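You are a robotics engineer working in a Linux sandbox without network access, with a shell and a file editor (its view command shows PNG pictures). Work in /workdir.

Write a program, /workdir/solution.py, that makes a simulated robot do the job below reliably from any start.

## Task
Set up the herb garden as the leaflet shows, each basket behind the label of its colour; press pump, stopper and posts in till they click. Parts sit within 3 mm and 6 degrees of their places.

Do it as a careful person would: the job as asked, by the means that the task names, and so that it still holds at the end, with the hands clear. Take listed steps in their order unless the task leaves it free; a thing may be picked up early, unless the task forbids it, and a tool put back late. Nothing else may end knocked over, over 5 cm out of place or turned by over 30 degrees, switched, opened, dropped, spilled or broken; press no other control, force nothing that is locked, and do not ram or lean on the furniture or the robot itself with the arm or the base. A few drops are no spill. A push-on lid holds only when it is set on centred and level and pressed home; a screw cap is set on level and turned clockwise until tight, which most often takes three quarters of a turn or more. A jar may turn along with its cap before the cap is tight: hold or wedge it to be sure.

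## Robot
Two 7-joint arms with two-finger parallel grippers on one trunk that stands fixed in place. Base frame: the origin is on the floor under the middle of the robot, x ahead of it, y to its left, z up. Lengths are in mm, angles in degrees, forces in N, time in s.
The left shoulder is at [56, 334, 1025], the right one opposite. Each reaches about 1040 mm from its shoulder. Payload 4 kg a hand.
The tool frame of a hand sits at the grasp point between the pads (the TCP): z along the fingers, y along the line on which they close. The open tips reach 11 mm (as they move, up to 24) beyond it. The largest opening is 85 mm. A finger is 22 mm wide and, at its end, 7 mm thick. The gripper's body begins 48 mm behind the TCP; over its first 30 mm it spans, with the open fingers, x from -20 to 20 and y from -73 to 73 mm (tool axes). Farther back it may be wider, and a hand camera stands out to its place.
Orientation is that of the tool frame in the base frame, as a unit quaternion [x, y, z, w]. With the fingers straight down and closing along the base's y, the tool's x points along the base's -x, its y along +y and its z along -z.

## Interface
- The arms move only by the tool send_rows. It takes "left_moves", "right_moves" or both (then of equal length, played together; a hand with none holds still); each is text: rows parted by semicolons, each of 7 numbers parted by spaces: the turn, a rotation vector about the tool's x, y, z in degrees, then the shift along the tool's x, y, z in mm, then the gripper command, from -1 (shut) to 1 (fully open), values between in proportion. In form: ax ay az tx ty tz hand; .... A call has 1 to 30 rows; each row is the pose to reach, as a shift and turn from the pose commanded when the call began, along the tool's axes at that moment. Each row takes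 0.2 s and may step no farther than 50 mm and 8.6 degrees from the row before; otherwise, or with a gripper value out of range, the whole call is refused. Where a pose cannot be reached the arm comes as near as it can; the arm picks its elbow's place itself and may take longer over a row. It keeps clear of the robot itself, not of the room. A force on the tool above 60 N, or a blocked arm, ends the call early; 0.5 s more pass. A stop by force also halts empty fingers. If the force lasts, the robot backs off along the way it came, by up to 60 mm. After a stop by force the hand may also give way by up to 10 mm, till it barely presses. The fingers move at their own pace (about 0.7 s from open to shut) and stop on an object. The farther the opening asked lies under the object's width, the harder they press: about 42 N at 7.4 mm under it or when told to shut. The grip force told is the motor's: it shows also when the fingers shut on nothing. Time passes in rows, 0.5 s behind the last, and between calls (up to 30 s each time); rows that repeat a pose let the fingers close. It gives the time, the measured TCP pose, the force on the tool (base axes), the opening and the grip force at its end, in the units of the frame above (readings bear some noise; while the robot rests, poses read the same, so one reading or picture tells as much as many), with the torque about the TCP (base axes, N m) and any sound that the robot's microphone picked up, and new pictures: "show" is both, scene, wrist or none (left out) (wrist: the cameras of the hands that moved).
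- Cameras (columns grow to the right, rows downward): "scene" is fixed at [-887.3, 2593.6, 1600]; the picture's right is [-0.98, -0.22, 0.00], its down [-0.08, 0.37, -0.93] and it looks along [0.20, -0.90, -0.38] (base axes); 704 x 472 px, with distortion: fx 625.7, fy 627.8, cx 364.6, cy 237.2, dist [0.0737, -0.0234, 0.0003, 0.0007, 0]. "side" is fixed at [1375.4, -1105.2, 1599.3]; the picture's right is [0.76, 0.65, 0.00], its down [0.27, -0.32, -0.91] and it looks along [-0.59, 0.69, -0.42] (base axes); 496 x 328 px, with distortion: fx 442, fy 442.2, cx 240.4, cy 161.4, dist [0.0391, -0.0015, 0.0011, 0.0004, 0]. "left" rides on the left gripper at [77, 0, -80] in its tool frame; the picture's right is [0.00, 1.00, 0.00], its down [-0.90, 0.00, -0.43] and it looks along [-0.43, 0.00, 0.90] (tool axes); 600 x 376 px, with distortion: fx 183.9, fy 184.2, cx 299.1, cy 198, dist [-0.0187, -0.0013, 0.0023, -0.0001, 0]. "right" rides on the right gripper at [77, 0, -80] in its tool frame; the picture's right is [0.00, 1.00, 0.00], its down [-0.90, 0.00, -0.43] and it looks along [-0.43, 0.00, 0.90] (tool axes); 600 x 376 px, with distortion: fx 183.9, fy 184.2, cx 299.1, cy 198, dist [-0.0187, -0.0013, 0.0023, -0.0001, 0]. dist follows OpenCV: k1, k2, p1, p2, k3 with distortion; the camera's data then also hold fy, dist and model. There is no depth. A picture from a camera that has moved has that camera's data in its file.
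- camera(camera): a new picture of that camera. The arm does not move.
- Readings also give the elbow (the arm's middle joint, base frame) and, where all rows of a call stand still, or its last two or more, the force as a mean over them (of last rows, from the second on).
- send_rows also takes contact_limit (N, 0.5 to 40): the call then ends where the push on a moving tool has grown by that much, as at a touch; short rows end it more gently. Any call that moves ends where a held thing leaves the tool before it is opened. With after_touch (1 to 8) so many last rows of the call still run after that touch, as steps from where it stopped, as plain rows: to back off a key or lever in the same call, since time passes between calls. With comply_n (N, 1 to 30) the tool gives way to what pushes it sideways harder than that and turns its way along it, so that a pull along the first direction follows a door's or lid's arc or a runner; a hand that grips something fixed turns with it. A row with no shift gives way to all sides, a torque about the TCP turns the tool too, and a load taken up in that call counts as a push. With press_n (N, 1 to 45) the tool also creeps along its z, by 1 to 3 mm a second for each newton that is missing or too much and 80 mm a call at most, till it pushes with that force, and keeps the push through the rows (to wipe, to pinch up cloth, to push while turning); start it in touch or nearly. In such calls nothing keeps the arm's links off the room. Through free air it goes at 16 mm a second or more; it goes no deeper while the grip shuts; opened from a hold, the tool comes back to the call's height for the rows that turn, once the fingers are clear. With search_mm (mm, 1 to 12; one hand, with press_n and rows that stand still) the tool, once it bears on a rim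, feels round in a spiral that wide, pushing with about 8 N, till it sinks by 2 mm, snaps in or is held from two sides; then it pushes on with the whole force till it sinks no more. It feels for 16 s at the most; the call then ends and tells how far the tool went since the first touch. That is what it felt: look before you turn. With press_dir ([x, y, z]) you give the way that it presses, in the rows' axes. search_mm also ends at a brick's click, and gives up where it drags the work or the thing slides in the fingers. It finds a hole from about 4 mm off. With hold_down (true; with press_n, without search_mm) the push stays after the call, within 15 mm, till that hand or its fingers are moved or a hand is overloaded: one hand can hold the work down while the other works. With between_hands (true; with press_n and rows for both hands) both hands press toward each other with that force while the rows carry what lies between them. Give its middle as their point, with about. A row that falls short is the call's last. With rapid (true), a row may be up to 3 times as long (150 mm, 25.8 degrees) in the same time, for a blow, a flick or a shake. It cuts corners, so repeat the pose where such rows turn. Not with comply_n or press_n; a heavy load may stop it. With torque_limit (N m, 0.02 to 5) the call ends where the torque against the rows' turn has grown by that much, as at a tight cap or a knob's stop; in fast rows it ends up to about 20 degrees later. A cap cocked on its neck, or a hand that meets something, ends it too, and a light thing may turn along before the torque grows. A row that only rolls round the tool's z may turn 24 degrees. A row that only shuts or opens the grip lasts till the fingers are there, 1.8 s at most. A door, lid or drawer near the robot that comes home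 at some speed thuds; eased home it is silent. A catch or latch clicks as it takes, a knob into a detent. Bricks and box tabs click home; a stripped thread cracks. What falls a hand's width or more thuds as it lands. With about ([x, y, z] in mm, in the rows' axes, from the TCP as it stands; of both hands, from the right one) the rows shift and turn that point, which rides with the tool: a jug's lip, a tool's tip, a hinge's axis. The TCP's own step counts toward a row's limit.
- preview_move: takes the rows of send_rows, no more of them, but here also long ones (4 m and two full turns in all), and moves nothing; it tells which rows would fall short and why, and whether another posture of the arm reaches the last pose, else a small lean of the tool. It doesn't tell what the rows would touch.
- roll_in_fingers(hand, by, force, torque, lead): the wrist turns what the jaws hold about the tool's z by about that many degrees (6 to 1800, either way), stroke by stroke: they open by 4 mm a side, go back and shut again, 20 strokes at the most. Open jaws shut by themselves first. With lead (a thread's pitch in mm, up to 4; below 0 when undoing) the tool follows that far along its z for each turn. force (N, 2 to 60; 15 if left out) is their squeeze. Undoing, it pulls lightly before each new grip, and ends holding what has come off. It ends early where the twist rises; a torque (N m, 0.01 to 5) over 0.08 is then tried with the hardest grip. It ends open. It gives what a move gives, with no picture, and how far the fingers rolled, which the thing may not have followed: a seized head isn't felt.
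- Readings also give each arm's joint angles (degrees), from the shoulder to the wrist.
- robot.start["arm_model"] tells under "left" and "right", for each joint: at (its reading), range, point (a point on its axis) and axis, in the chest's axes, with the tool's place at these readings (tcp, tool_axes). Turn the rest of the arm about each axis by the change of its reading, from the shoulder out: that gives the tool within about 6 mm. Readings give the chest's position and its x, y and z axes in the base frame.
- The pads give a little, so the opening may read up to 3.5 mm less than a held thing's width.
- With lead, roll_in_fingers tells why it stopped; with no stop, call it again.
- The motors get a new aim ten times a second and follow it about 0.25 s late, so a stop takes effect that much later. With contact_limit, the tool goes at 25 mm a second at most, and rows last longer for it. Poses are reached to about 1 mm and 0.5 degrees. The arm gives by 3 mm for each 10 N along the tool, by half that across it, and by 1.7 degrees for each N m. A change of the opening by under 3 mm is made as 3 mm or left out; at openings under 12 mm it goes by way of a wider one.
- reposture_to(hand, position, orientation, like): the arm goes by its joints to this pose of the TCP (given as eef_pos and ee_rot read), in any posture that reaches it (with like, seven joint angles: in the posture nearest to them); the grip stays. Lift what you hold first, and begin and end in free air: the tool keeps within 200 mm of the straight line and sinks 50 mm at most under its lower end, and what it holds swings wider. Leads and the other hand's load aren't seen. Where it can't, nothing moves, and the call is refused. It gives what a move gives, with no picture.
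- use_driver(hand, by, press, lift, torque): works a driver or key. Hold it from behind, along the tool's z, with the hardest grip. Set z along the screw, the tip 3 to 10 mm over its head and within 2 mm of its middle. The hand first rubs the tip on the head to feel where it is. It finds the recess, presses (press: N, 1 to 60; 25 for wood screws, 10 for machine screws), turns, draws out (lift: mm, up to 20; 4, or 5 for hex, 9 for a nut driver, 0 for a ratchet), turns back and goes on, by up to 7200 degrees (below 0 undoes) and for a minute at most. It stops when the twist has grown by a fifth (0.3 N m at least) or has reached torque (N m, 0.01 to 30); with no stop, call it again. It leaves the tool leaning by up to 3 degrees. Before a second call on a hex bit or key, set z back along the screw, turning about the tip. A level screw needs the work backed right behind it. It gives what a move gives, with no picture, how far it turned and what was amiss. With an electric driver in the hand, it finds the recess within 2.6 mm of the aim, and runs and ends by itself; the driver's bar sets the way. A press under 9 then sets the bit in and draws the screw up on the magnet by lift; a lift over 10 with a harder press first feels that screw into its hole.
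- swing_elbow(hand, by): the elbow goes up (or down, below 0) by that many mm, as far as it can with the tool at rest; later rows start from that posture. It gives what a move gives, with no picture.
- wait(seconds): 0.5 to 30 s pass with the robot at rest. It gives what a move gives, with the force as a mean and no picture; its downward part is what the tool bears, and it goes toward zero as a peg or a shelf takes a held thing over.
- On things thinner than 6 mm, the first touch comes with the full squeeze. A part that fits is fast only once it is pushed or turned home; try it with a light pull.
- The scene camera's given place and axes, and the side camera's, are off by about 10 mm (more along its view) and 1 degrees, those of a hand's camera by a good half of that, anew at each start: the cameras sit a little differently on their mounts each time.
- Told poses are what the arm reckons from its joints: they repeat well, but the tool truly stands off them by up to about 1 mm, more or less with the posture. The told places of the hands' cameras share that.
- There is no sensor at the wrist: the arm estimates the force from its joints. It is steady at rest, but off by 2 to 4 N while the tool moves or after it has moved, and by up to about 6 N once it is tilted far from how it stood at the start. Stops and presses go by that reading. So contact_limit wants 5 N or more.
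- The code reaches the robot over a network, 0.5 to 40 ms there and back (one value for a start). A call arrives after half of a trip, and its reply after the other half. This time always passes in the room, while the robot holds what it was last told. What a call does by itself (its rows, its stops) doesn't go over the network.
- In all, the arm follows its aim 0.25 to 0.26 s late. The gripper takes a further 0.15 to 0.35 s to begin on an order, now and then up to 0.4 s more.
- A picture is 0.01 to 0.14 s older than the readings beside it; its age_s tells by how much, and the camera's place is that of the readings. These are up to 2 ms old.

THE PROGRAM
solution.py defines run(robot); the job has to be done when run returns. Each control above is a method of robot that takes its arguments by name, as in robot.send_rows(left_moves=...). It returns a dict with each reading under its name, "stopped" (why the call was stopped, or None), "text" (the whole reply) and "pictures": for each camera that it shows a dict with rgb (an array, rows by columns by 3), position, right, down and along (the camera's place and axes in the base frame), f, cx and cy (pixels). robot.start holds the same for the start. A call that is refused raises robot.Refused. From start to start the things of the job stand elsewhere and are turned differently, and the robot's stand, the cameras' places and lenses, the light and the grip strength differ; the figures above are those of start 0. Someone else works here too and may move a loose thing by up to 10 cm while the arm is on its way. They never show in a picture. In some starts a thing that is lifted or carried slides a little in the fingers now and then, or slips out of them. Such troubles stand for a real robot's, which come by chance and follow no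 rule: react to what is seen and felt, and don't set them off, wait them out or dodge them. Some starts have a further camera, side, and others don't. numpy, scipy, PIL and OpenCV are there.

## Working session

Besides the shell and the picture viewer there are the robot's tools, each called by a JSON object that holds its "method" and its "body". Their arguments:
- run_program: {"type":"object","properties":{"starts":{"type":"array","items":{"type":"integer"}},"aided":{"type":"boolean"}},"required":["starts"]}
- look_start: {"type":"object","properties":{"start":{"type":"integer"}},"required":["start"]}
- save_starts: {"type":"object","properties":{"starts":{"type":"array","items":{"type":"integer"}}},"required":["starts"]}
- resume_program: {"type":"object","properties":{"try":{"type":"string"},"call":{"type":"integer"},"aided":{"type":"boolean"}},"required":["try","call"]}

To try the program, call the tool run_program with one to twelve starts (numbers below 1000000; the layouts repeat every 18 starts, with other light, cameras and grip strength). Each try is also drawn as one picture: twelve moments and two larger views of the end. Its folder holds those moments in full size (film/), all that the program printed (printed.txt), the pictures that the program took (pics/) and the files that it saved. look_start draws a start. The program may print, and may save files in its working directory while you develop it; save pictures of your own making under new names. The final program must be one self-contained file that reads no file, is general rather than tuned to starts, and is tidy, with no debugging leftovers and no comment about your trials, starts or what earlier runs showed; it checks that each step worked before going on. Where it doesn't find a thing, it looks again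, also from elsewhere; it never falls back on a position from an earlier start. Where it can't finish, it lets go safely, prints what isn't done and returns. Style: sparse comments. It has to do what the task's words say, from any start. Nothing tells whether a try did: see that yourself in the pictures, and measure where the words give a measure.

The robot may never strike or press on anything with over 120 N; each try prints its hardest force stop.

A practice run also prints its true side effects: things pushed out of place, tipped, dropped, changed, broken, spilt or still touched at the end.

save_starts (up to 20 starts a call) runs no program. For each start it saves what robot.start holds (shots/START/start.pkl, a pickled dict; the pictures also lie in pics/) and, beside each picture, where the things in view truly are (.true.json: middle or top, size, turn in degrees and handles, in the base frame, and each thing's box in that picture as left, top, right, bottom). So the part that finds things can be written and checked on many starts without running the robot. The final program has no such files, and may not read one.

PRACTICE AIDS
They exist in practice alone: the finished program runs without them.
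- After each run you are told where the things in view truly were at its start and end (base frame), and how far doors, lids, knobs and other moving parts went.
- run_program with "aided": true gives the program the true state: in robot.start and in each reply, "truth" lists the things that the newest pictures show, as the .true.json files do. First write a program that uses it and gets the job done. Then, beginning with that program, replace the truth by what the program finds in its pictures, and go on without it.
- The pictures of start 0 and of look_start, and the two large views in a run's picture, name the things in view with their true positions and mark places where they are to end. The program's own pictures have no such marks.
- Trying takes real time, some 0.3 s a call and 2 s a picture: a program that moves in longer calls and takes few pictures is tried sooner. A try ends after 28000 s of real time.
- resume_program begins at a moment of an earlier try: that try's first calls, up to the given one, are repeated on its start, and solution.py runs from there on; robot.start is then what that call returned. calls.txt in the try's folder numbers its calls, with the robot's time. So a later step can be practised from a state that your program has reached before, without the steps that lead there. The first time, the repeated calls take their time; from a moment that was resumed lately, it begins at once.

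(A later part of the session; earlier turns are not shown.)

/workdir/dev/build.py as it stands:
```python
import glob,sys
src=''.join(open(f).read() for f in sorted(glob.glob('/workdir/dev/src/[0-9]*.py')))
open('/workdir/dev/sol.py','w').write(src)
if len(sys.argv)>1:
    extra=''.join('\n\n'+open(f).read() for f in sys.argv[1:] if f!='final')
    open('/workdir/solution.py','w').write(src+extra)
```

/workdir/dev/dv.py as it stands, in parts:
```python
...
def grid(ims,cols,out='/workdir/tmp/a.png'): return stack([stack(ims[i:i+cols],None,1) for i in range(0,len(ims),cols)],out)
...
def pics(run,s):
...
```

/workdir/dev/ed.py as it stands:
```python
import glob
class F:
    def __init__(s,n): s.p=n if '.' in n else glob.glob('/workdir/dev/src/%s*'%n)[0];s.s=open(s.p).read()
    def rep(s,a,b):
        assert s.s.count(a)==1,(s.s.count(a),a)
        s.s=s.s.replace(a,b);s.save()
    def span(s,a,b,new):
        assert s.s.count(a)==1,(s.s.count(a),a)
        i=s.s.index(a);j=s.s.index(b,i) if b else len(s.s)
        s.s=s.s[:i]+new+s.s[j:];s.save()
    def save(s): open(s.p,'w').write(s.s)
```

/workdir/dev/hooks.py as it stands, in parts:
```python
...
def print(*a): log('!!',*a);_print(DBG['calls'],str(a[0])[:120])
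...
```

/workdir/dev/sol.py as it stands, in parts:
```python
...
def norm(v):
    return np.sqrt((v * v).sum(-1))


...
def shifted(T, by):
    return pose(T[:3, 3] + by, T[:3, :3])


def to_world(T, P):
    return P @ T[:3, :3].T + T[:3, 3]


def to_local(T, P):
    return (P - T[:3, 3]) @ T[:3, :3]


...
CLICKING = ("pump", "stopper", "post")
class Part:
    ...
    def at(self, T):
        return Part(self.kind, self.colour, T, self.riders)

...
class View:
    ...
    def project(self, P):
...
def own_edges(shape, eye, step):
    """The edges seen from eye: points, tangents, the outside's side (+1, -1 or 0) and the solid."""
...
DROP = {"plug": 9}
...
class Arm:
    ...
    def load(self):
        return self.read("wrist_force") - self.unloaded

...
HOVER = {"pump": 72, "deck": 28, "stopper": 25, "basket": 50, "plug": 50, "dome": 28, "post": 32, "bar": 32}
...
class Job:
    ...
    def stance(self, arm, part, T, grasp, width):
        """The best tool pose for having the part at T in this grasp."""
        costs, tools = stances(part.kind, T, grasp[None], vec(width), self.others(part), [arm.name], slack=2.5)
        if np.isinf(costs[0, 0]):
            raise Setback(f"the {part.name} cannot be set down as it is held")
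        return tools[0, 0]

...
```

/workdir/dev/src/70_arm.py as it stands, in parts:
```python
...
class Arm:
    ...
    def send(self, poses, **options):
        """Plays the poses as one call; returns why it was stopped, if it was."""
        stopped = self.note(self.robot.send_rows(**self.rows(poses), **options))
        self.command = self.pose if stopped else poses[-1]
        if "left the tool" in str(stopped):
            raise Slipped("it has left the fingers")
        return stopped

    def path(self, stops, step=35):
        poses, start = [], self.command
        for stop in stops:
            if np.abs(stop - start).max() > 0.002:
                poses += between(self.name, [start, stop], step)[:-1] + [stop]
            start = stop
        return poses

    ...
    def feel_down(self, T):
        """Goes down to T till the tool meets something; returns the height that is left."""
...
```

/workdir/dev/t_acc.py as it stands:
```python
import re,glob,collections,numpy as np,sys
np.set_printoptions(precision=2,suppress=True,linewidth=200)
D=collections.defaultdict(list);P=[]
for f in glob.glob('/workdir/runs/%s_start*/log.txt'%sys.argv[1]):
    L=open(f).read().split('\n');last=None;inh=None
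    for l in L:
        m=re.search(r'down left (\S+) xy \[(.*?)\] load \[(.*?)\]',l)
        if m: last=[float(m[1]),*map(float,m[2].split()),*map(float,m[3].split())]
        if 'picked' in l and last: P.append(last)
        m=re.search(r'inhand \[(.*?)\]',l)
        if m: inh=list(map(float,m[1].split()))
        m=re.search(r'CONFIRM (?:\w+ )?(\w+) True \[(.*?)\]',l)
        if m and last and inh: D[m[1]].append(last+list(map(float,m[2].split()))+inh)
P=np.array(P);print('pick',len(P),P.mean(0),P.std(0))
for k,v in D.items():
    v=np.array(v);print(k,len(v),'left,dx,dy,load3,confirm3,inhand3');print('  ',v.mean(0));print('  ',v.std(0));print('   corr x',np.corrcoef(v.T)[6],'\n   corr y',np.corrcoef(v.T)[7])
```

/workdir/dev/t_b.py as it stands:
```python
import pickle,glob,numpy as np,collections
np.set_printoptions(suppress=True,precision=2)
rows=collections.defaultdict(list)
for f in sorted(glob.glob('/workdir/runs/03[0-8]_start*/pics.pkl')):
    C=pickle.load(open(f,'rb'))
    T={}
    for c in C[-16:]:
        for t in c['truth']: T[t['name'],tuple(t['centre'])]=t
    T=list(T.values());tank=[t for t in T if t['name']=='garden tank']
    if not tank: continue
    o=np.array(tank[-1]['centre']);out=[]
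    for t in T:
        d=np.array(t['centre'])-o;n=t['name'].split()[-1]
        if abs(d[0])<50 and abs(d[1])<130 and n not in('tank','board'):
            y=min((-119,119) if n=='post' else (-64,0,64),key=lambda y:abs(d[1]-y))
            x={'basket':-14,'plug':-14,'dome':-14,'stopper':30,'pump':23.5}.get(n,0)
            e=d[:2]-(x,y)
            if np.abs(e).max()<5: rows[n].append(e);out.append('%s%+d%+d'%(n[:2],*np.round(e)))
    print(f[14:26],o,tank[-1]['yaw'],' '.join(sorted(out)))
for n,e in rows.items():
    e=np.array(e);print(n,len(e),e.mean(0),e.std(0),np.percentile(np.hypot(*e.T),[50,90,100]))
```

View /workdir/tmp/a.png

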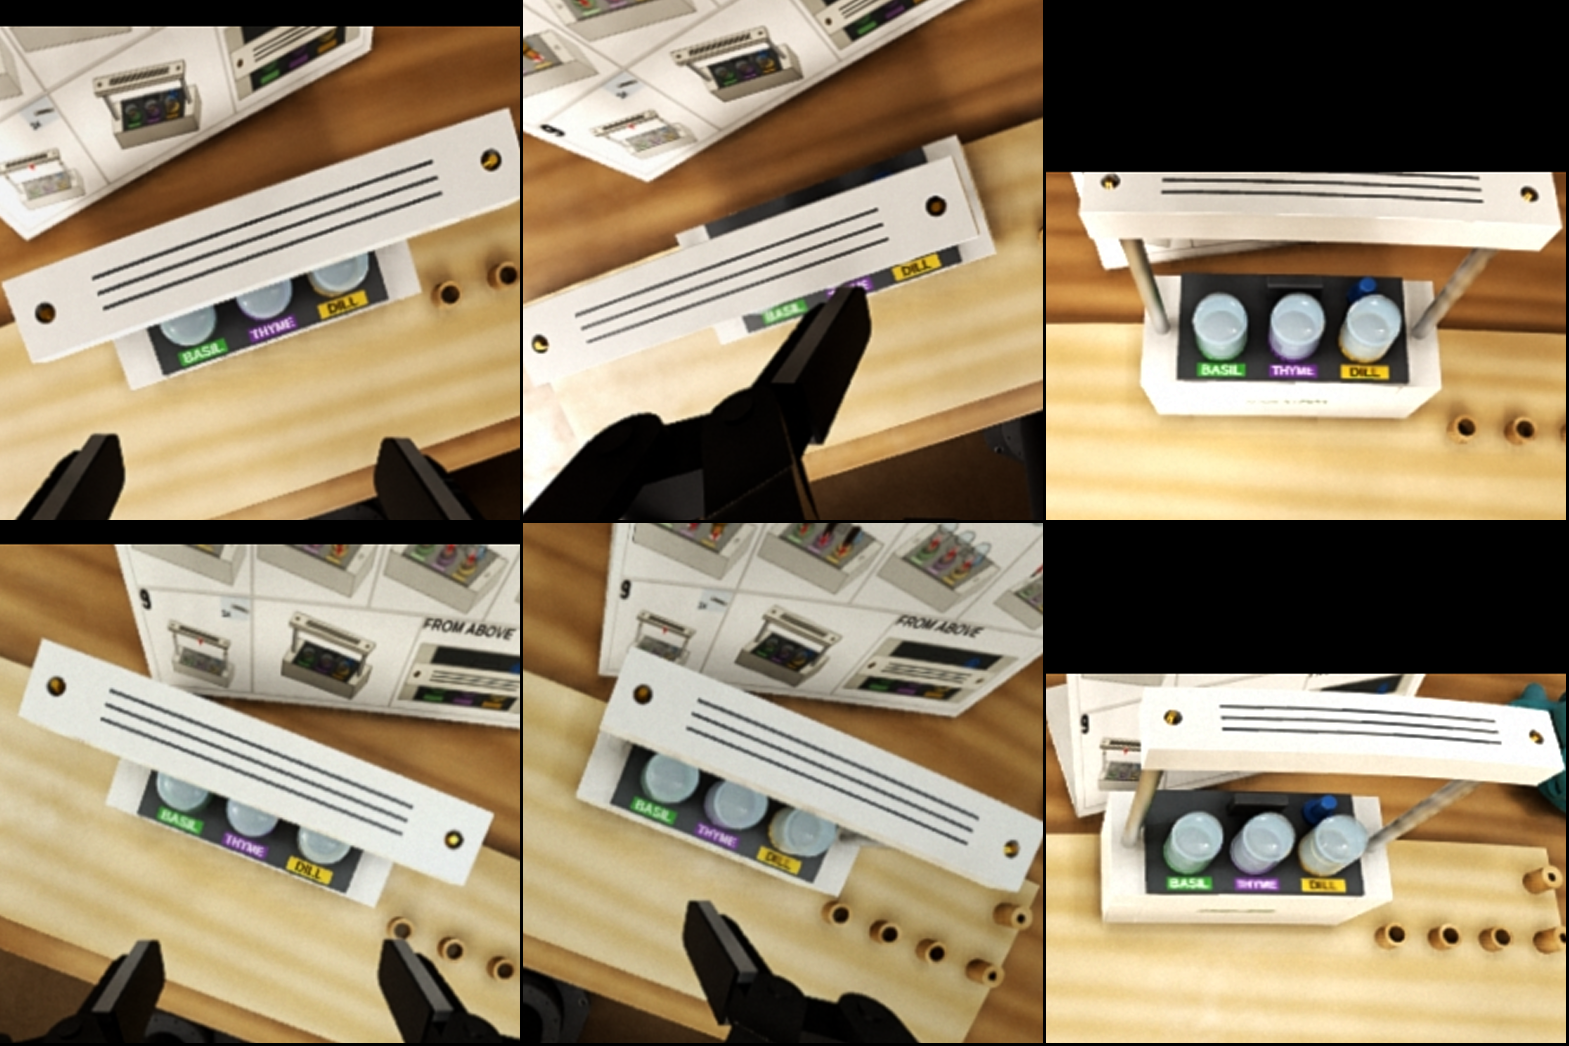

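```bash
cd /workdir/dev && cat > t_b2.py <<'E'
import pickle,glob,numpy as np,collections,sys
rows=collections.defaultdict(collections.Counter)
for f in sorted(glob.glob('/workdir/runs/%s_start*/pics.pkl'%sys.argv[1])):
    C=pickle.load(open(f,'rb'))
    T={}
    for c in C[-16:]:
        for t in c['truth']: T[t['name'],tuple(t['centre'])]=t
    T=list(T.values());tank=[t for t in T if t['name']=='garden tank']
    if not tank: continue
    o=np.array(tank[-1]['centre'])
    for t in T:
        d=np.array(t['centre'])-o;n=t['name'].split()[-1]
        if abs(d[0])<50 and abs(d[1])<130 and n not in('tank','board'): rows[n][t['tilt'],t['centre'][2],*t['foot_top_z']]+=1
for n,c in rows.items(): print(n,sorted(c.items()))
E
python t_b2.py '03[2-6]'
```

```text
deck [((0, 804.0, 790.0, 819.0), 22)]
basket [((0, 789.0, 765.0, 814.0), 64), ((19, 830.0, 797.0, 864.0), 1), ((59, 814.0, 775.0, 854.0), 1)]
plug [((0, 792.0, 769.0, 816.0), 60), ((0, 793.0, 769.0, 816.0), 3), ((21, 833.0, 805.0, 861.0), 1), ((58, 815.0, 789.0, 841.0), 1)]
dome [((0, 819.0, 804.0, 834.0), 65), ((19, 858.0, 836.0, 881.0), 1), ((61, 828.0, 799.0, 857.0), 1)]
pump [((0, 756.0, 738.0, 774.0), 22)]
stopper [((0, 807.0, 795.0, 818.0), 21)]
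post [((0, 848.0, 779.0, 917.0), 40)]
bar [((0, 908.0, 900.0, 916.0), 19), ((0, 939.0, 930.0, 948.0), 1), ((11, 888.0, 854.0, 921.0), 1)]
```

```bash
cd /workdir/dev && cat > e.py <<'E'
from ed import F
f=F('20')
f.rep("FILLER_SEAT = (30, -64)","FILLER_SEAT = (29, -64)")
f.rep("CRADLE = (23.5, 0)","CRADLE = (23, 0)")
f.rep("        self.riders = list(riders)\n","        self.riders, self.stray = list(riders), np.zeros(3)\n")
f=F('80')
f.rep('''        part, lift = self.held, (HOVER[self.held.kind] if leg.last else 25) * Z

        def tool():
            T = step.base.T @ shifted(step.seat, DROP.get(part.kind, 0) * Z) if leg.last else leg.target
            return self.stance(arm, part, T, self.grasp, leg.width)
''','''        part, lift = self.held, (HOVER[self.held.kind] if leg.last else 25) * Z

        def tool():
            T = leg.target
            if leg.last:
                # The play in the seat makes up for some of what the base sits off its own place.
                T = shifted(step.base.T @ step.seat, DROP.get(part.kind, 0) * Z - 0.5 * step.base.stray * (part.kind not in CLICKING))
            return self.stance(arm, part, T, self.grasp, leg.width)
''')
f.rep('''            if arm.feel_down(shifted(aim, -beyond * Z)) - beyond < short or arm.clicked:
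                return True
''','''            left = arm.feel_down(shifted(aim, -beyond * Z)) - beyond
            if left < short or arm.clicked:
                if self.held.kind not in CLICKING:
                    arm.send(arm.path([shifted(aim, left * Z)], 5))
                return True
''')
f.rep('''        off = fit.centre - part.at(goal).centre
''','''        off = fit.centre - part.at(goal).centre
        stray = step.base.stray + off * (1, 1, 0)
''')
f.rep('''        elif there and norm(off) < 2.7 and part.kind not in CLICKING:
''','''        elif there and max(norm(off), norm(stray)) < 2.7 and part.kind not in CLICKING:
            part.stray = stray
''')
E
python e.py; grep -n "def send" -A8 src/70_arm.py
```

```text
61:    def send(self, poses, **options):
62-        """Plays the poses as one call; returns why it was stopped, if it was."""
63-        stopped = self.note(self.robot.send_rows(**self.rows(poses), **options))
64-        self.command = self.pose if stopped else poses[-1]
65-        if "left the tool" in str(stopped):
66-            raise Slipped("it has left the fingers")
67-        return stopped
68-
69-    def path(self, stops, step=35):
```

```bash
cd /workdir/dev && cat > e.py <<'E'
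from ed import F
f=F('80')
f.rep("arm.send(arm.path([shifted(aim, left * Z)], 5))","arm.send([shifted(aim, left * Z)])")
E
python e.py; python build.py hooks.py; python -m pyflakes sol.py 2>&1 | head
```

```text
python3.13: No module named pyflakes
```

{"method": "run_program", "body": {"starts": [216,217,219,220,221,222]}}

```text
start 216: the program ran to its end; ended at 851 s after 644 calls; force stops 0; side effects: none; picture: runs/040_start216/film.png
truly, at the start (base frame, mm): grow deck middle [740.0, 415.0, 746.0], turned -90.0 degrees; basil basket middle [775.0, -112.0, 756.0], turned 5.0 degrees; peat plug middle [675.0, -82.0, 755.0], turned -13.0 degrees; clear dome middle [531.0, 56.0, 747.0], turned -124.0 degrees; thyme basket middle [765.0, -197.0, 756.0], turned -90.0 degrees; peat plug middle [850.0, -84.0, 743.0], turned -42.0 degrees; clear dome middle [640.0, -253.0, 747.0], turned -7.0 degrees; dill basket middle [765.0, -53.0, 756.0], turned -90.0 degrees; peat plug middle [685.0, -190.0, 755.0], turned -90.0 degrees; clear dome middle [639.0, -321.0, 735.0], turned 75.0 degrees; light bar middle [537.0, 251.0, 740.0], turned -81.0 degrees; water pump middle [639.0, 253.0, 745.0], turned 113.0 degrees; filler stopper middle [656.0, 460.0, 743.0], turned 152.0 degrees; lamp post middle [760.0, -263.0, 801.0], turned -90.0 degrees; lamp post middle [685.0, -263.0, 801.0], turned -90.0 degrees; garden board middle [670.0, 135.0, 735.0], turned -90.0 degrees
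truly, at the end (base frame, mm): grow deck middle [754.0, 135.0, 804.0], turned -90.0 degrees; basil basket middle [739.0, 199.0, 789.0], turned 18.0 degrees; peat plug middle [740.0, 199.0, 792.0], turned -1.0 degrees; clear dome middle [740.0, 198.0, 819.0], turned -169.0 degrees; thyme basket middle [740.0, 136.0, 789.0], turned -29.0 degrees; peat plug middle [740.0, 71.0, 792.0], turned -28.0 degrees; clear dome middle [740.0, 135.0, 819.0], turned 8.0 degrees; dill basket middle [740.0, 70.0, 789.0], turned -92.0 degrees; peat plug middle [742.0, 136.0, 792.0], turned -60.0 degrees; clear dome middle [740.0, 70.0, 819.0], turned 58.0 degrees; light bar middle [754.0, 135.0, 908.0], turned -90.0 degrees; water pump middle [777.0, 135.0, 756.0], turned 90.0 degrees; filler stopper middle [783.0, 71.0, 807.0], turned 122.0 degrees; lamp post middle [754.0, 16.0, 848.0], turned -60.0 degrees; lamp post middle [754.0, 254.0, 848.0], turned -45.0 degrees
438 dome: it has left the fingers
644 The herb garden is set up.

start 217: the program ran to its end; ended at 906 s after 689 calls; force stops 0; side effects: none; picture: runs/040_start217/film.png
truly, at the start (base frame, mm): grow deck middle [755.0, 499.0, 746.0], turned -27.0 degrees; basil basket middle [765.0, -125.0, 756.0], turned -90.0 degrees; peat plug middle [649.0, -57.0, 755.0], turned -113.0 degrees; clear dome middle [584.0, 194.0, 747.0], turned -61.0 degrees; thyme basket middle [765.0, -197.0, 756.0], turned -90.0 degrees; peat plug middle [834.0, -128.0, 743.0], turned -126.0 degrees; clear dome middle [694.0, -317.0, 741.0], turned -11.0 degrees; dill basket middle [743.0, -59.0, 756.0], turned 63.0 degrees; peat plug middle [761.0, -330.0, 743.0], turned 2.0 degrees; clear dome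 middle [624.0, -235.0, 747.0], turned 103.0 degrees; light bar middle [570.0, 405.0, 740.0], turned -90.0 degrees; water pump middle [665.0, 278.0, 745.0], turned 94.0 degrees; filler stopper middle [621.0, 354.0, 743.0], turned 86.0 degrees; lamp post middle [760.0, -263.0, 801.0], turned -90.0 degrees; lamp post middle [685.0, -263.0, 801.0], turned -90.0 degrees; garden board middle [670.0, 135.0, 735.0], turned -90.0 degrees
truly, at the end (base frame, mm): grow deck middle [754.0, 134.0, 804.0], turned -90.0 degrees; basil basket middle [740.0, 198.0, 789.0], turned -77.0 degrees; peat plug middle [741.0, 197.0, 792.0], turned -99.0 degrees; clear dome middle [741.0, 198.0, 819.0], turned -30.0 degrees; thyme basket middle [741.0, 134.0, 789.0], turned -24.0 degrees; peat plug middle [740.0, 134.0, 792.0], turned -110.0 degrees; clear dome middle [741.0, 71.0, 819.0], turned -27.0 degrees; dill basket middle [741.0, 70.0, 789.0], turned 63.0 degrees; peat plug middle [742.0, 71.0, 792.0], turned 6.0 degrees; clear dome middle [741.0, 134.0, 819.0], turned 118.0 degrees; light bar middle [754.0, 134.0, 908.0], turned 90.0 degrees; water pump middle [777.0, 135.0, 756.0], turned 90.0 degrees; filler stopper middle [784.0, 71.0, 807.0], turned 71.0 degrees; lamp post middle [754.0, 16.0, 848.0], turned -60.0 degrees; lamp post middle [754.0, 254.0, 848.0], turned -44.0 degrees
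73 pump: it has left the fingers
689 The herb garden is set up.

start 219: the program ran to its end; ended at 951 s after 733 calls; force stops 0; side effects: none; picture: runs/040_start219/film.png
truly, at the start (base frame, mm): grow deck middle [740.0, 315.0, 746.0], turned -90.0 degrees; basil basket middle [765.0, -225.0, 756.0], turned -90.0 degrees; peat plug middle [698.0, -132.0, 755.0], turned 96.0 degrees; clear dome middle [531.0, -14.0, 747.0], turned -55.0 degrees; thyme basket middle [765.0, -297.0, 756.0], turned -90.0 degrees; peat plug middle [845.0, -140.0, 743.0], turned -29.0 degrees; clear dome middle [595.0, -245.0, 747.0], turned -90.0 degrees; dill basket middle [783.0, -152.0, 756.0], turned -160.0 degrees; peat plug middle [682.0, -405.0, 743.0], turned -9.0 degrees; clear dome middle [598.0, -385.0, 747.0], turned -43.0 degrees; light bar middle [521.0, 254.0, 737.0], turned 94.0 degrees; water pump middle [631.0, 377.0, 745.0], turned -80.0 degrees; filler stopper middle [648.0, 281.0, 743.0], turned 117.0 degrees; lamp post middle [760.0, -363.0, 801.0], turned -90.0 degrees; lamp post middle [685.0, -363.0, 801.0], turned -90.0 degrees; garden board middle [670.0, 35.0, 735.0], turned -90.0 degrees
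truly, at the end (base frame, mm): grow deck middle [767.0, 30.0, 804.0], turned -91.0 degrees; basil basket middle [756.0, 94.0, 789.0], turned -77.0 degrees; peat plug middle [755.0, 30.0, 792.0], turned 70.0 degrees; clear dome middle [757.0, 94.0, 819.0], turned -84.0 degrees; thyme basket middle [754.0, 30.0, 789.0], turned -28.0 degrees; peat plug middle [756.0, 95.0, 792.0], turned -13.0 degrees; clear dome middle [755.0, 30.0, 819.0], turned -89.0 degrees; dill basket middle [753.0, -35.0, 789.0], turned -163.0 degrees; peat plug middle [753.0, -35.0, 792.0], turned -28.0 degrees; clear dome middle [754.0, -35.0, 819.0], turned 18.0 degrees; light bar middle [767.0, 30.0, 908.0], turned 89.0 degrees; water pump middle [790.0, 30.0, 756.0], turned 89.0 degrees; filler stopper middle [795.0, -35.0, 807.0], turned 101.0 degrees; lamp post middle [769.0, 149.0, 848.0], turned -61.0 degrees; lamp post middle [765.0, -89.0, 848.0], turned -76.0 degrees
579 bar: the bar does not go in
733 The herb garden is set up.

start 220: the program ran to its end; ended at 848 s after 619 calls; force stops 0; side effects: none; picture: runs/040_start220/film.png
truly, at the start (base frame, mm): grow deck middle [746.0, 436.0, 746.0], turned -102.0 degrees; basil basket middle [765.0, -125.0, 756.0], turned -90.0 degrees; peat plug middle [820.0, -138.0, 743.0], turned 43.0 degrees; clear dome middle [626.0, -97.0, 747.0], turned -89.0 degrees; thyme basket middle [765.0, -197.0, 756.0], turned -90.0 degrees; peat plug middle [691.0, -34.0, 755.0], turned -66.0 degrees; clear dome middle [575.0, -274.0, 747.0], turned -25.0 degrees; dill basket middle [765.0, -53.0, 756.0], turned -90.0 degrees; peat plug middle [654.0, -224.0, 755.0], turned 86.0 degrees; clear dome middle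 [734.0, -321.0, 735.0], turned 112.0 degrees; light bar middle [539.0, 355.0, 740.0], turned -89.0 degrees; water pump middle [659.0, 256.0, 745.0], turned 3.0 degrees; filler stopper middle [610.0, 370.0, 743.0], turned -119.0 degrees; lamp post middle [760.0, -263.0, 801.0], turned -90.0 degrees; lamp post middle [685.0, -263.0, 801.0], turned -90.0 degrees; garden board middle [670.0, 135.0, 735.0], turned -90.0 degrees
truly, at the end (base frame, mm): grow deck middle [753.0, 135.0, 804.0], turned -90.0 degrees; basil basket middle [740.0, 199.0, 789.0], turned -76.0 degrees; peat plug middle [740.0, 70.0, 792.0], turned 73.0 degrees; clear dome middle [741.0, 198.0, 819.0], turned -90.0 degrees; thyme basket middle [740.0, 135.0, 789.0], turned -30.0 degrees; peat plug middle [741.0, 199.0, 792.0], turned -39.0 degrees; clear dome middle [739.0, 135.0, 819.0], turned -27.0 degrees; dill basket middle [739.0, 71.0, 789.0], turned -91.0 degrees; peat plug middle [740.0, 135.0, 792.0], turned 119.0 degrees; clear dome middle [740.0, 71.0, 819.0], turned 80.0 degrees; light bar middle [754.0, 134.0, 908.0], turned 90.0 degrees; water pump middle [777.0, 135.0, 756.0], turned 90.0 degrees; filler stopper middle [782.0, 71.0, 807.0], turned -134.0 degrees; lamp post middle [754.0, 16.0, 848.0], turned -60.0 degrees; lamp post middle [754.0, 254.0, 848.0], turned -45.0 degrees
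619 The herb garden is set up.

start 221: the program ran to its end; ended at 875 s after 675 calls; force stops 0; side effects: none; picture: runs/040_start221/film.png
truly, at the start (base frame, mm): grow deck middle [695.0, 361.0, 746.0], turned -72.0 degrees; basil basket middle [765.0, -275.0, 756.0], turned -90.0 degrees; peat plug middle [853.0, -167.0, 743.0], turned 1.0 degrees; clear dome middle [600.0, 61.0, 747.0], turned -2.0 degrees; thyme basket middle [765.0, -347.0, 756.0], turned -90.0 degrees; peat plug middle [685.0, -213.0, 756.0], turned -118.0 degrees; clear dome middle [617.0, -279.0, 747.0], turned 162.0 degrees; dill basket middle [765.0, -203.0, 756.0], turned -90.0 degrees; peat plug middle [613.0, -348.0, 755.0], turned 169.0 degrees; clear dome middle [620.0, -410.0, 747.0], turned 88.0 degrees; light bar middle [570.0, 255.0, 740.0], turned -90.0 degrees; water pump middle [531.0, 83.0, 745.0], turned -140.0 degrees; filler stopper middle [657.0, 64.0, 743.0], turned 164.0 degrees; lamp post middle [760.0, -413.0, 801.0], turned -90.0 degrees; lamp post middle [685.0, -413.0, 801.0], turned -90.0 degrees; garden board middle [670.0, -15.0, 735.0], turned -90.0 degrees
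truly, at the end (base frame, mm): grow deck middle [753.0, -16.0, 804.0], turned -90.0 degrees; basil basket middle [739.0, 48.0, 789.0], turned -103.0 degrees; peat plug middle [738.0, -79.0, 792.0], turned 30.0 degrees; clear dome middle [739.0, 48.0, 819.0], turned -17.0 degrees; thyme basket middle [738.0, -15.0, 789.0], turned -45.0 degrees; peat plug middle [739.0, -15.0, 792.0], turned -103.0 degrees; clear dome middle [739.0, -15.0, 819.0], turned -149.0 degrees; dill basket middle [738.0, -80.0, 789.0], turned -91.0 degrees; peat plug middle [740.0, 48.0, 792.0], turned -161.0 degrees; clear dome middle [739.0, -79.0, 819.0], turned 179.0 degrees; light bar middle [754.0, -14.0, 908.0], turned -90.0 degrees; water pump middle [777.0, -15.0, 756.0], turned 90.0 degrees; filler stopper middle [782.0, -80.0, 807.0], turned 164.0 degrees; lamp post middle [754.0, -134.0, 848.0], turned -75.0 degrees; lamp post middle [754.0, 104.0, 848.0], turned -60.0 degrees
156 basket: the fingers met something on their way to the green basket
675 The herb garden is set up.

start 222: the program ran to its end; ended at 881 s after 691 calls; force stops 0; side effects: none; picture: runs/040_start222/film.png
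truly, at the start (base frame, mm): grow deck middle [753.0, 359.0, 746.0], turned 36.0 degrees; basil basket middle [765.0, -275.0, 756.0], turned -90.0 degrees; peat plug middle [849.0, -139.0, 743.0], turned 146.0 degrees; clear dome middle [580.0, -164.0, 747.0], turned 116.0 degrees; thyme basket middle [765.0, -347.0, 756.0], turned -90.0 degrees; peat plug middle [664.0, -159.0, 755.0], turned -174.0 degrees; clear dome middle [628.0, -287.0, 747.0], turned 125.0 degrees; dill basket middle [765.0, -203.0, 756.0], turned -90.0 degrees; peat plug middle [703.0, -464.0, 743.0], turned 74.0 degrees; clear dome middle [609.0, -360.0, 747.0], turned -14.0 degrees; light bar middle [547.0, 283.0, 740.0], turned -98.0 degrees; water pump middle [573.0, -81.0, 745.0], turned -17.0 degrees; filler stopper middle [588.0, 66.0, 743.0], turned -31.0 degrees; lamp post middle [760.0, -413.0, 801.0], turned -90.0 degrees; lamp post middle [685.0, -413.0, 801.0], turned -90.0 degrees; garden board middle [670.0, -15.0, 735.0], turned -90.0 degrees
truly, at the end (base frame, mm): grow deck middle [754.0, -16.0, 804.0], turned -90.0 degrees; basil basket middle [741.0, 48.0, 789.0], turned -74.0 degrees; peat plug middle [741.0, -80.0, 792.0], turned 164.0 degrees; clear dome middle [740.0, 48.0, 819.0], turned 117.0 degrees; thyme basket middle [740.0, -15.0, 789.0], turned -45.0 degrees; peat plug middle [741.0, 49.0, 792.0], turned -163.0 degrees; clear dome middle [740.0, -14.0, 819.0], turned 156.0 degrees; dill basket middle [740.0, -79.0, 789.0], turned -105.0 degrees; peat plug middle [739.0, -15.0, 792.0], turned 56.0 degrees; clear dome middle [740.0, -79.0, 819.0], turned 31.0 degrees; light bar middle [754.0, -14.0, 908.0], turned -90.0 degrees; water pump middle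 [777.0, -15.0, 756.0], turned 90.0 degrees; filler stopper middle [783.0, -80.0, 807.0], turned -47.0 degrees; lamp post middle [754.0, -134.0, 848.0], turned -75.0 degrees; lamp post middle [754.0, 104.0, 848.0], turned -60.0 degrees
65 pump: the pump has gone
691 The herb garden is set up.
```

```bash
cd /workdir; python dev/t_acc.py 040 | grep -v corr; grep -n -E "CONFIRM|!!" runs/040_start219/log.txt | cut -c1-120; sed -n '/INSPECT post/,$p' runs/040_start219/log.txt | cut -c1-200
```

```text
pick 95 [-0.25  0.07  0.03  0.13 -0.01  0.37] [0.33 0.37 0.36 1.04 1.01 1.16]
pump 1 left,dx,dy,load3,confirm3,inhand3
   [ 5.6  0.9  0.3 -0.9 -0.1  5.6 -0.3  0.2  0.7 -0.1 -0.1  0. ]
   [0. 0. 0. 0. 0. 0. 0. 0. 0. 0. 0. 0.]
deck 6 left,dx,dy,load3,confirm3,inhand3
   [ 3.78  0.6  -0.13 -0.35 -0.05  4.47 -0.48 -0.2  -0.38 -0.02 -0.13 -0.03]
   [0.12 0.42 0.3  1.07 1.33 1.71 0.45 0.29 0.07 0.11 0.09 0.17]
basket 18 left,dx,dy,load3,confirm3,inhand3
   [ 4.27  0.59  0.26 -0.69 -0.24  4.72  0.13  0.12  0.23  0.   -0.04 -0.04]
   [0.42 0.28 0.3  0.98 1.21 1.09 0.45 0.42 0.27 0.27 0.13 0.23]
plug 18 left,dx,dy,load3,confirm3,inhand3
   [ 0.91  0.42  0.03 -0.36  0.37  1.39  0.14 -0.14  0.63 -0.03  0.02 -0.02]
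   [0.53 0.35 0.42 1.6  1.33 1.22 0.29 0.35 0.23 0.22 0.06 0.17]
dome 18 left,dx,dy,load3,confirm3,inhand3
   [ 1.24  0.37 -0.14  0.08  0.44  2.46  0.11 -0.18  0.56 -0.06 -0.04 -0.08]
   [0.51 0.34 0.35 0.74 0.79 1.08 0.41 0.39 0.28 0.31 0.1  0.28]
bar 6 left,dx,dy,load3,confirm3,inhand3
   [ 4.28  0.23  0.18 -0.25 -0.23  5.48 -0.35  0.17  0.25 -0.05 -0.05 -0.03]
   [0.23 0.15 0.31 0.76 1.73 1.03 0.33 0.34 0.28 0.1  0.05 0.07]
25:[120 p26 337s]   CONFIRM deck True [-0.5  0.1 -0.4] mis 0.8 deck 0.68/985 
50:[184 p37 455s]   CONFIRM green basket True [ 0.1 -0.3  0.4] mis 0.7 basket 0.63/356 
57:[212 p43 499s]   CONFIRM purple basket True [-0.1 -0.   0.3] mis 0.4 basket 0.66/356 
64:[241 p49 539s]   CONFIRM yellow basket True [-0.4  0.6  0.5] mis 1.1 basket 0.70/353 
72:[269 p55 584s]   CONFIRM plug True [-0.1  0.1  0.7] mis 1.1 plug 0.44/73 
82:[305 p61 640s]   CONFIRM plug True [ 0.4 -0.3  0.3] mis 0.7 plug 0.54/78 
92:[341 p67 692s]   CONFIRM plug True [ 0.3 -0.2  0.2] mis 0.7 plug 0.34/71 
100:[375 p73 753s]   CONFIRM dome True [ 0.7 -0.7  0. ] mis 1.0 dome 0.85/187 
111:[415 p79 817s]   CONFIRM dome True [ 0.4 -0.7  0.4] mis 1.1 dome 0.84/195 
119:[445 p85 860s]   CONFIRM dome True [ 0.2 -0.6  0.9] mis 1.1 dome 0.82/198 
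175:[579 p102 1170s] !! bar: the bar does not go in
186:[679 p127 1370s]   CONFIRM bar True [-0.7  0.1  0.4] mis 1.3 bar 0.82/1388 
188:[733 p143 1447s] !! The herb garden is set up.
[451 p87 868s] INSPECT post right [ 761.1 -363.7  801.1]  post 0.63/306
[456 p88 873s]    down left -0.3 xy [-0.4  0.4] load [ 3.1 -0.5  0.1] w 34.7 
[458 p88 878s]   picked c9 tilt40 tw3 d501 last w 14.8/15.0 f 42.6 [ -6  44  -4  96  36   0 -32] post 0.43/66
[462 p89 888s]   inhand [-0.   0.1 -0. ] [0.1 0.2 0.1] 0.65  
[462 p89 888s]   over tilt39 tw-6 d654 [ 27  57 -25  54  41  35 -30] tank 0.72/157 
[465 p89 897s]    down left 6.1 xy [ 0.8 -0.3] load [-1.5 -3.4  7.9] w 14.8 
[466 p89 899s]    bear [-0.9 -3.3  9.1] [748.1 149.  893.8] [-0.8 -0.1 -7.9] [12. 31. 31.] 
[467 p89 901s]    bear [-0.5 -2.6 11.9] [747.6 148.5 893.5] [ -1.   -0.7 -11.7] [19. 31. 20.] 
[468 p89 904s]    stop None heard snap
[468 p89 904s]    bear [-1.5 -2.6 13.6] [747.8 148.8 892.5] [ -1.5  -1.8 -14. ] [23. 17. 21.] 
[469 p89 907s]    eased True [-1.1 -2.6  3.4] [748.  149.1 892.6]
[469 p89 907s]    eased True [-1.1 -2.6  3.4] [748.  149.1 892.6]
[469 p89 907s]    eased True [-1.1 -2.6  3.4] [748.  149.1 892.6]
[478 p91 918s] INSPECT post right [ 685.9 -363.9  801.2]  post 0.57/308
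[483 p92 924s]    down left -0.3 xy [0.2 0.1] load [-0.2  0.2  0.1] w 35.1 
[485 p92 929s]   picked c8 tilt19 tw3 d532 last w 14.8/15.0 f 42.3 [-18  44 -24  89  30  33 -19] post 0.53/107
[488 p93 936s]   inhand [-0.2 -0.  -0.1] [-0.1  0.  -0. ] 0.58  
[488 p93 936s]   over tilt19 tw-5 d652 [  9  53 -29  54  31  59 -20] tank 0.59/420 
[490 p93 942s]    down left 5.7 xy [0.5 0.3] load [ 0.6 -0.2  6.4] w 14.8 
[491 p93 944s]    bear [ 0.1 -0.5  8.9] [752.3 -85.3 895.8] [-0.5 -0.1 -8. ] [-11.  40.   1.] 
[492 p93 947s]    bear [-0.1 -0.7 12.8] [752.6 -85.2 895.8] [ -1.   -0.4 -12. ] [-4. 34.  0.] 
[493 p93 950s]    bear [ 0.1 -0.8 15.6] [753.5 -84.9 895.5] [ -2.2  -1.  -14.7] [-5. 36.  1.] 
[494 p93 952s]    bear [ 0.4 -0.5 17.7] [753.6 -85.  895.5] [ -2.6  -1.2 -17. ] [-8. 34.  1.] 
[495 p93 954s]    bear [ 0.5 -0.4 19.3] [754.2 -84.9 895.5] [ -3.4  -1.5 -19. ] [-7. 34. -1.] 
[496 p93 956s]    bear [ 0.8 -0.3 21.1] [754.4 -84.9 895.4] [ -3.8  -1.8 -20.9] [-1. 30.  1.] 
[497 p93 959s]    stop None heard snap
[497 p93 959s]    bear [-3.8 -2.4 24. ] [752.  -85.7 894. ] [ -1.6  -1.2 -21.6] [ 5. 26.  7.] 
[498 p93 963s]    eased True [ 2.2 -0.4  2.5] [752.3 -85.7 894.1]
[498 p93 963s]    eased True [ 2.2 -0.4  2.5] [752.3 -85.7 894.1]
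[498 p93 963s]    eased True [ 2.2 -0.4  2.5] [752.3 -85.7 894.1]
[513 p97 980s] INSPECT bar right [520.3 253.  737. ]  bar 0.85/1239
[518 p98 986s]    down left -0.2 xy [-0.6  0.1] load [ 0.4  1.3 -0.2] w 64.4 
[520 p98 992s]   picked c17 tilt51 tw62 d538 last w 45.6/44.0 f 45.9 [ 25  66 -26  88  58 -15  13] bar 0.87/491
[523 p99 1001s]   inhand [-2.1  0.1 -0.2] [-3.1  0.7  3.1] 0.16 SLID 0.63 
[525 p100 1004s]   inhand [ 0. -0.  0.] [ 0.1 -0.2  0.1] 0.69  
[525 p100 1004s]   over tilt49 tw84 d734 [  7  80 -89  10  40  87  75] bar 0.63/451 
[528 p100 1015s]    down left 19.9 xy [ 1.  -0.5] load [0.8 0.8 2.2] w 45.6 STOP
[531 p100 1024s]    down left 19.8 xy [ 1.  -0.5] load [ 0.2 -1.6  3.6] w 45.6 STOP
[534 p100 1034s]    down left 19.6 xy [ 0.4 -0.2] load [0.  0.2 2.2] w 45.2 STOP
[537 p100 1044s]    down left 19.5 xy [ 0.7 -0.5] load [-0.2 -0.5  1.7] w 45.2 STOP
[540 p100 1054s]    down left 19.4 xy [-0.   0.1] load [-0.6 -0.1  0.1] w 45.2 STOP
[544 p101 1059s]   inhand [ 0.2 -0.2  0.2] [ 1.2  0.4 -0.9] 0.73  
[544 p101 1059s]   over tilt49 tw83 d728 [  9  80 -84   3  34  90  78] bar 0.67/438 
[547 p101 1070s]    down left 19.3 xy [ 0.9 -0.5] load [-0.2 -1.3  1.9] w 44.9 STOP
[550 p101 1081s]    down left 19.1 xy [ 0.8 -0.4] load [-0.2  0.1  1.8] w 44.9 STOP
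[553 p101 1091s]    down left 18.8 xy [ 0.6 -0.2] load [0.6 1.2 1.4] w 44.9 STOP
[556 p101 1101s]    down left 18.9 xy [ 1.4 -0.4] load [ 0.  -0.7  2.1] w 44.5 STOP
[559 p101 1112s]    down left 18.8 xy [ 0.4 -0.2] load [-0.8 -2.   2.3] w 44.5 STOP
[563 p102 1117s]   inhand [ 0.2 -0.1  0.1] [ 1.1  0.1 -0.9] 0.72  
[563 p102 1117s]   over tilt48 tw81 d722 [  4  79 -79  16  29  82  74] bar 0.63/448 
[566 p102 1127s]    down left 19.1 xy [ 0.2 -0.2] load [ 0.2 -1.2  3.3] w 44.5 STOP
[569 p102 1137s]    down left 19.0 xy [ 0.5 -0.6] load [-0.2  0.   2.1] w 44.5 STOP
[572 p102 1147s]    down left 19.0 xy [ 0.6 -0.7] load [1.7 0.1 1.7] w 44.5 STOP
[575 p102 1157s]    down left 19.0 xy [ 0.2 -0.5] load [ 0.3 -1.3  1.7] w 44.5 STOP
[578 p102 1167s]    down left 18.9 xy [ 0.2 -0.1] load [-0.6 -0.2  2.7] w 44.5 STOP
[579 p102 1170s] !! bar: the bar does not go in
[583 p103 1182s]   inhand [-0.1  0.1 -0.1] [ 0.4  0.  -0.3] 0.82  
[583 p103 1182s]   over tilt48 tw-21 d598 [ 67  65  29  75  43  -2 -76]
[585 p103 1186s]    down left 2.8 xy [0.3 0.6] load [ 1.1 -0.7  3.6] w 44.5 
[644 p119 1295s] stock [] [] steps left 1 
[656 p123 1326s] INSPECT bar right [625.9 260.6 740.2]  bar 0.84/1163
[661 p124 1331s]    down left 0.0 xy [ 0.9 -0.5] load [-0.7 -0.1  1.2] w 64.4 
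[663 p124 1337s]   picked c20 tilt49 tw-23 d571 last w 44.1/44.0 f 40.2 [ 73  68  36  81  16  -8 -58] bar 0.82/560
[667 p125 1348s]   inhand [-0.2  0.  -0.1] [-0.1 -0.2  0.1] 0.69  
[667 p125 1348s]   over tilt50 tw81 d720 [ -1  77 -69  22  19  78  73] bar 0.59/518 
[669 p125 1353s]    down left 3.9 xy [0.  0.1] load [-0.1  0.1  5.8] w 44.1 
[679 p127 1370s]   CONFIRM bar True [-0.7  0.1  0.4] mis 1.3 bar 0.82/1388 
[731 p143 1434s] stock [] [] steps left 0 
[733 p143 1447s] !! The herb garden is set up.
[733 p143 1447s] end cpu 167 rss 481
numpy/lib/_function_base_impl.py:3057: RuntimeWarning: Degrees of freedom <= 0 for slice
  c = cov(x, y, rowvar, dtype=dtype)
numpy/lib/_function_base_impl.py:2914: RuntimeWarning: divide by zero encountered in divide
  c *= np.true_divide(1, fact)
numpy/lib/_function_base_impl.py:2914: RuntimeWarning: invalid value encountered in multiply
  c *= np.true_divide(1, fact)
```

```bash
cd /workdir/dev && cat > t_w.py <<'E'
from dv import *
V=pics(40,219);ims=[]
for i in (93,94,96,97,98,99,100,101,102,119,120):
    v=V[i];t=[p for p in v.parts if p.kind=='tank'][0]
    f=None
    print(i,v.tag,t.centre,v.held and (v.held.centre,v.held.T[:3,2],v.held.T[:3,1]))
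for i in (97,98,99,100,101,102):
    v=V[i];im=cv2.resize(v.rgb,None,fx=1.3,fy=1.3,interpolation=cv2.INTER_CUBIC)
    for p in [q for q in v.parts if q.kind in('post','tank','bar')]+[v.held]*bool(v.held):
        P=to_world(p.T,own_edges(p.shape,to_local(p.T,v.eye),7)[0])
        for u in (v.project(P)+.5)*1.3-.5: cv2.circle(im,(int(u[0]*16),int(u[1]*16)),12,(255,0,0) if p.kind=='bar' else (0,0,255),-1,cv2.LINE_AA,4)
    ims.append(im)
grid(ims,2)
E
python t_w.py
```

```text
93 look [755.18  34.46 763.85] None
94 look [755.18  34.46 763.85] None
96 look [754.79  33.89 764.46] None
97 pick [754.79  33.89 764.46] None
98 aim_over [754.79  33.89 764.46] (array([754.41,  32.98, 939.43]), array([-0.,  0.,  1.]), array([-0.,  1., -0.]))
99 aim_over [754.79  33.89 764.46] (array([754.17,  33.97, 939.8 ]), array([-0., -0.,  1.]), array([0., 1., 0.]))
100 aim_over [754.79  33.89 764.46] (array([754.25,  34.05, 939.9 ]), array([ 0., -0.,  1.]), array([-0.01,  1.  ,  0.  ]))
101 aim_over [754.79  33.89 764.46] (array([754.37,  34.26, 939.63]), array([-0., -0.,  1.]), array([-0.,  1.,  0.]))
102 aim_over [754.79  33.89 764.46] (array([625.73, 260.71, 765.19]), array([ 0., -0.,  1.]), array([0.87, 0.5 , 0.  ]))
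119 look [769.32  31.08 763.98] None
120 look [769.32  31.08 763.98] None
```

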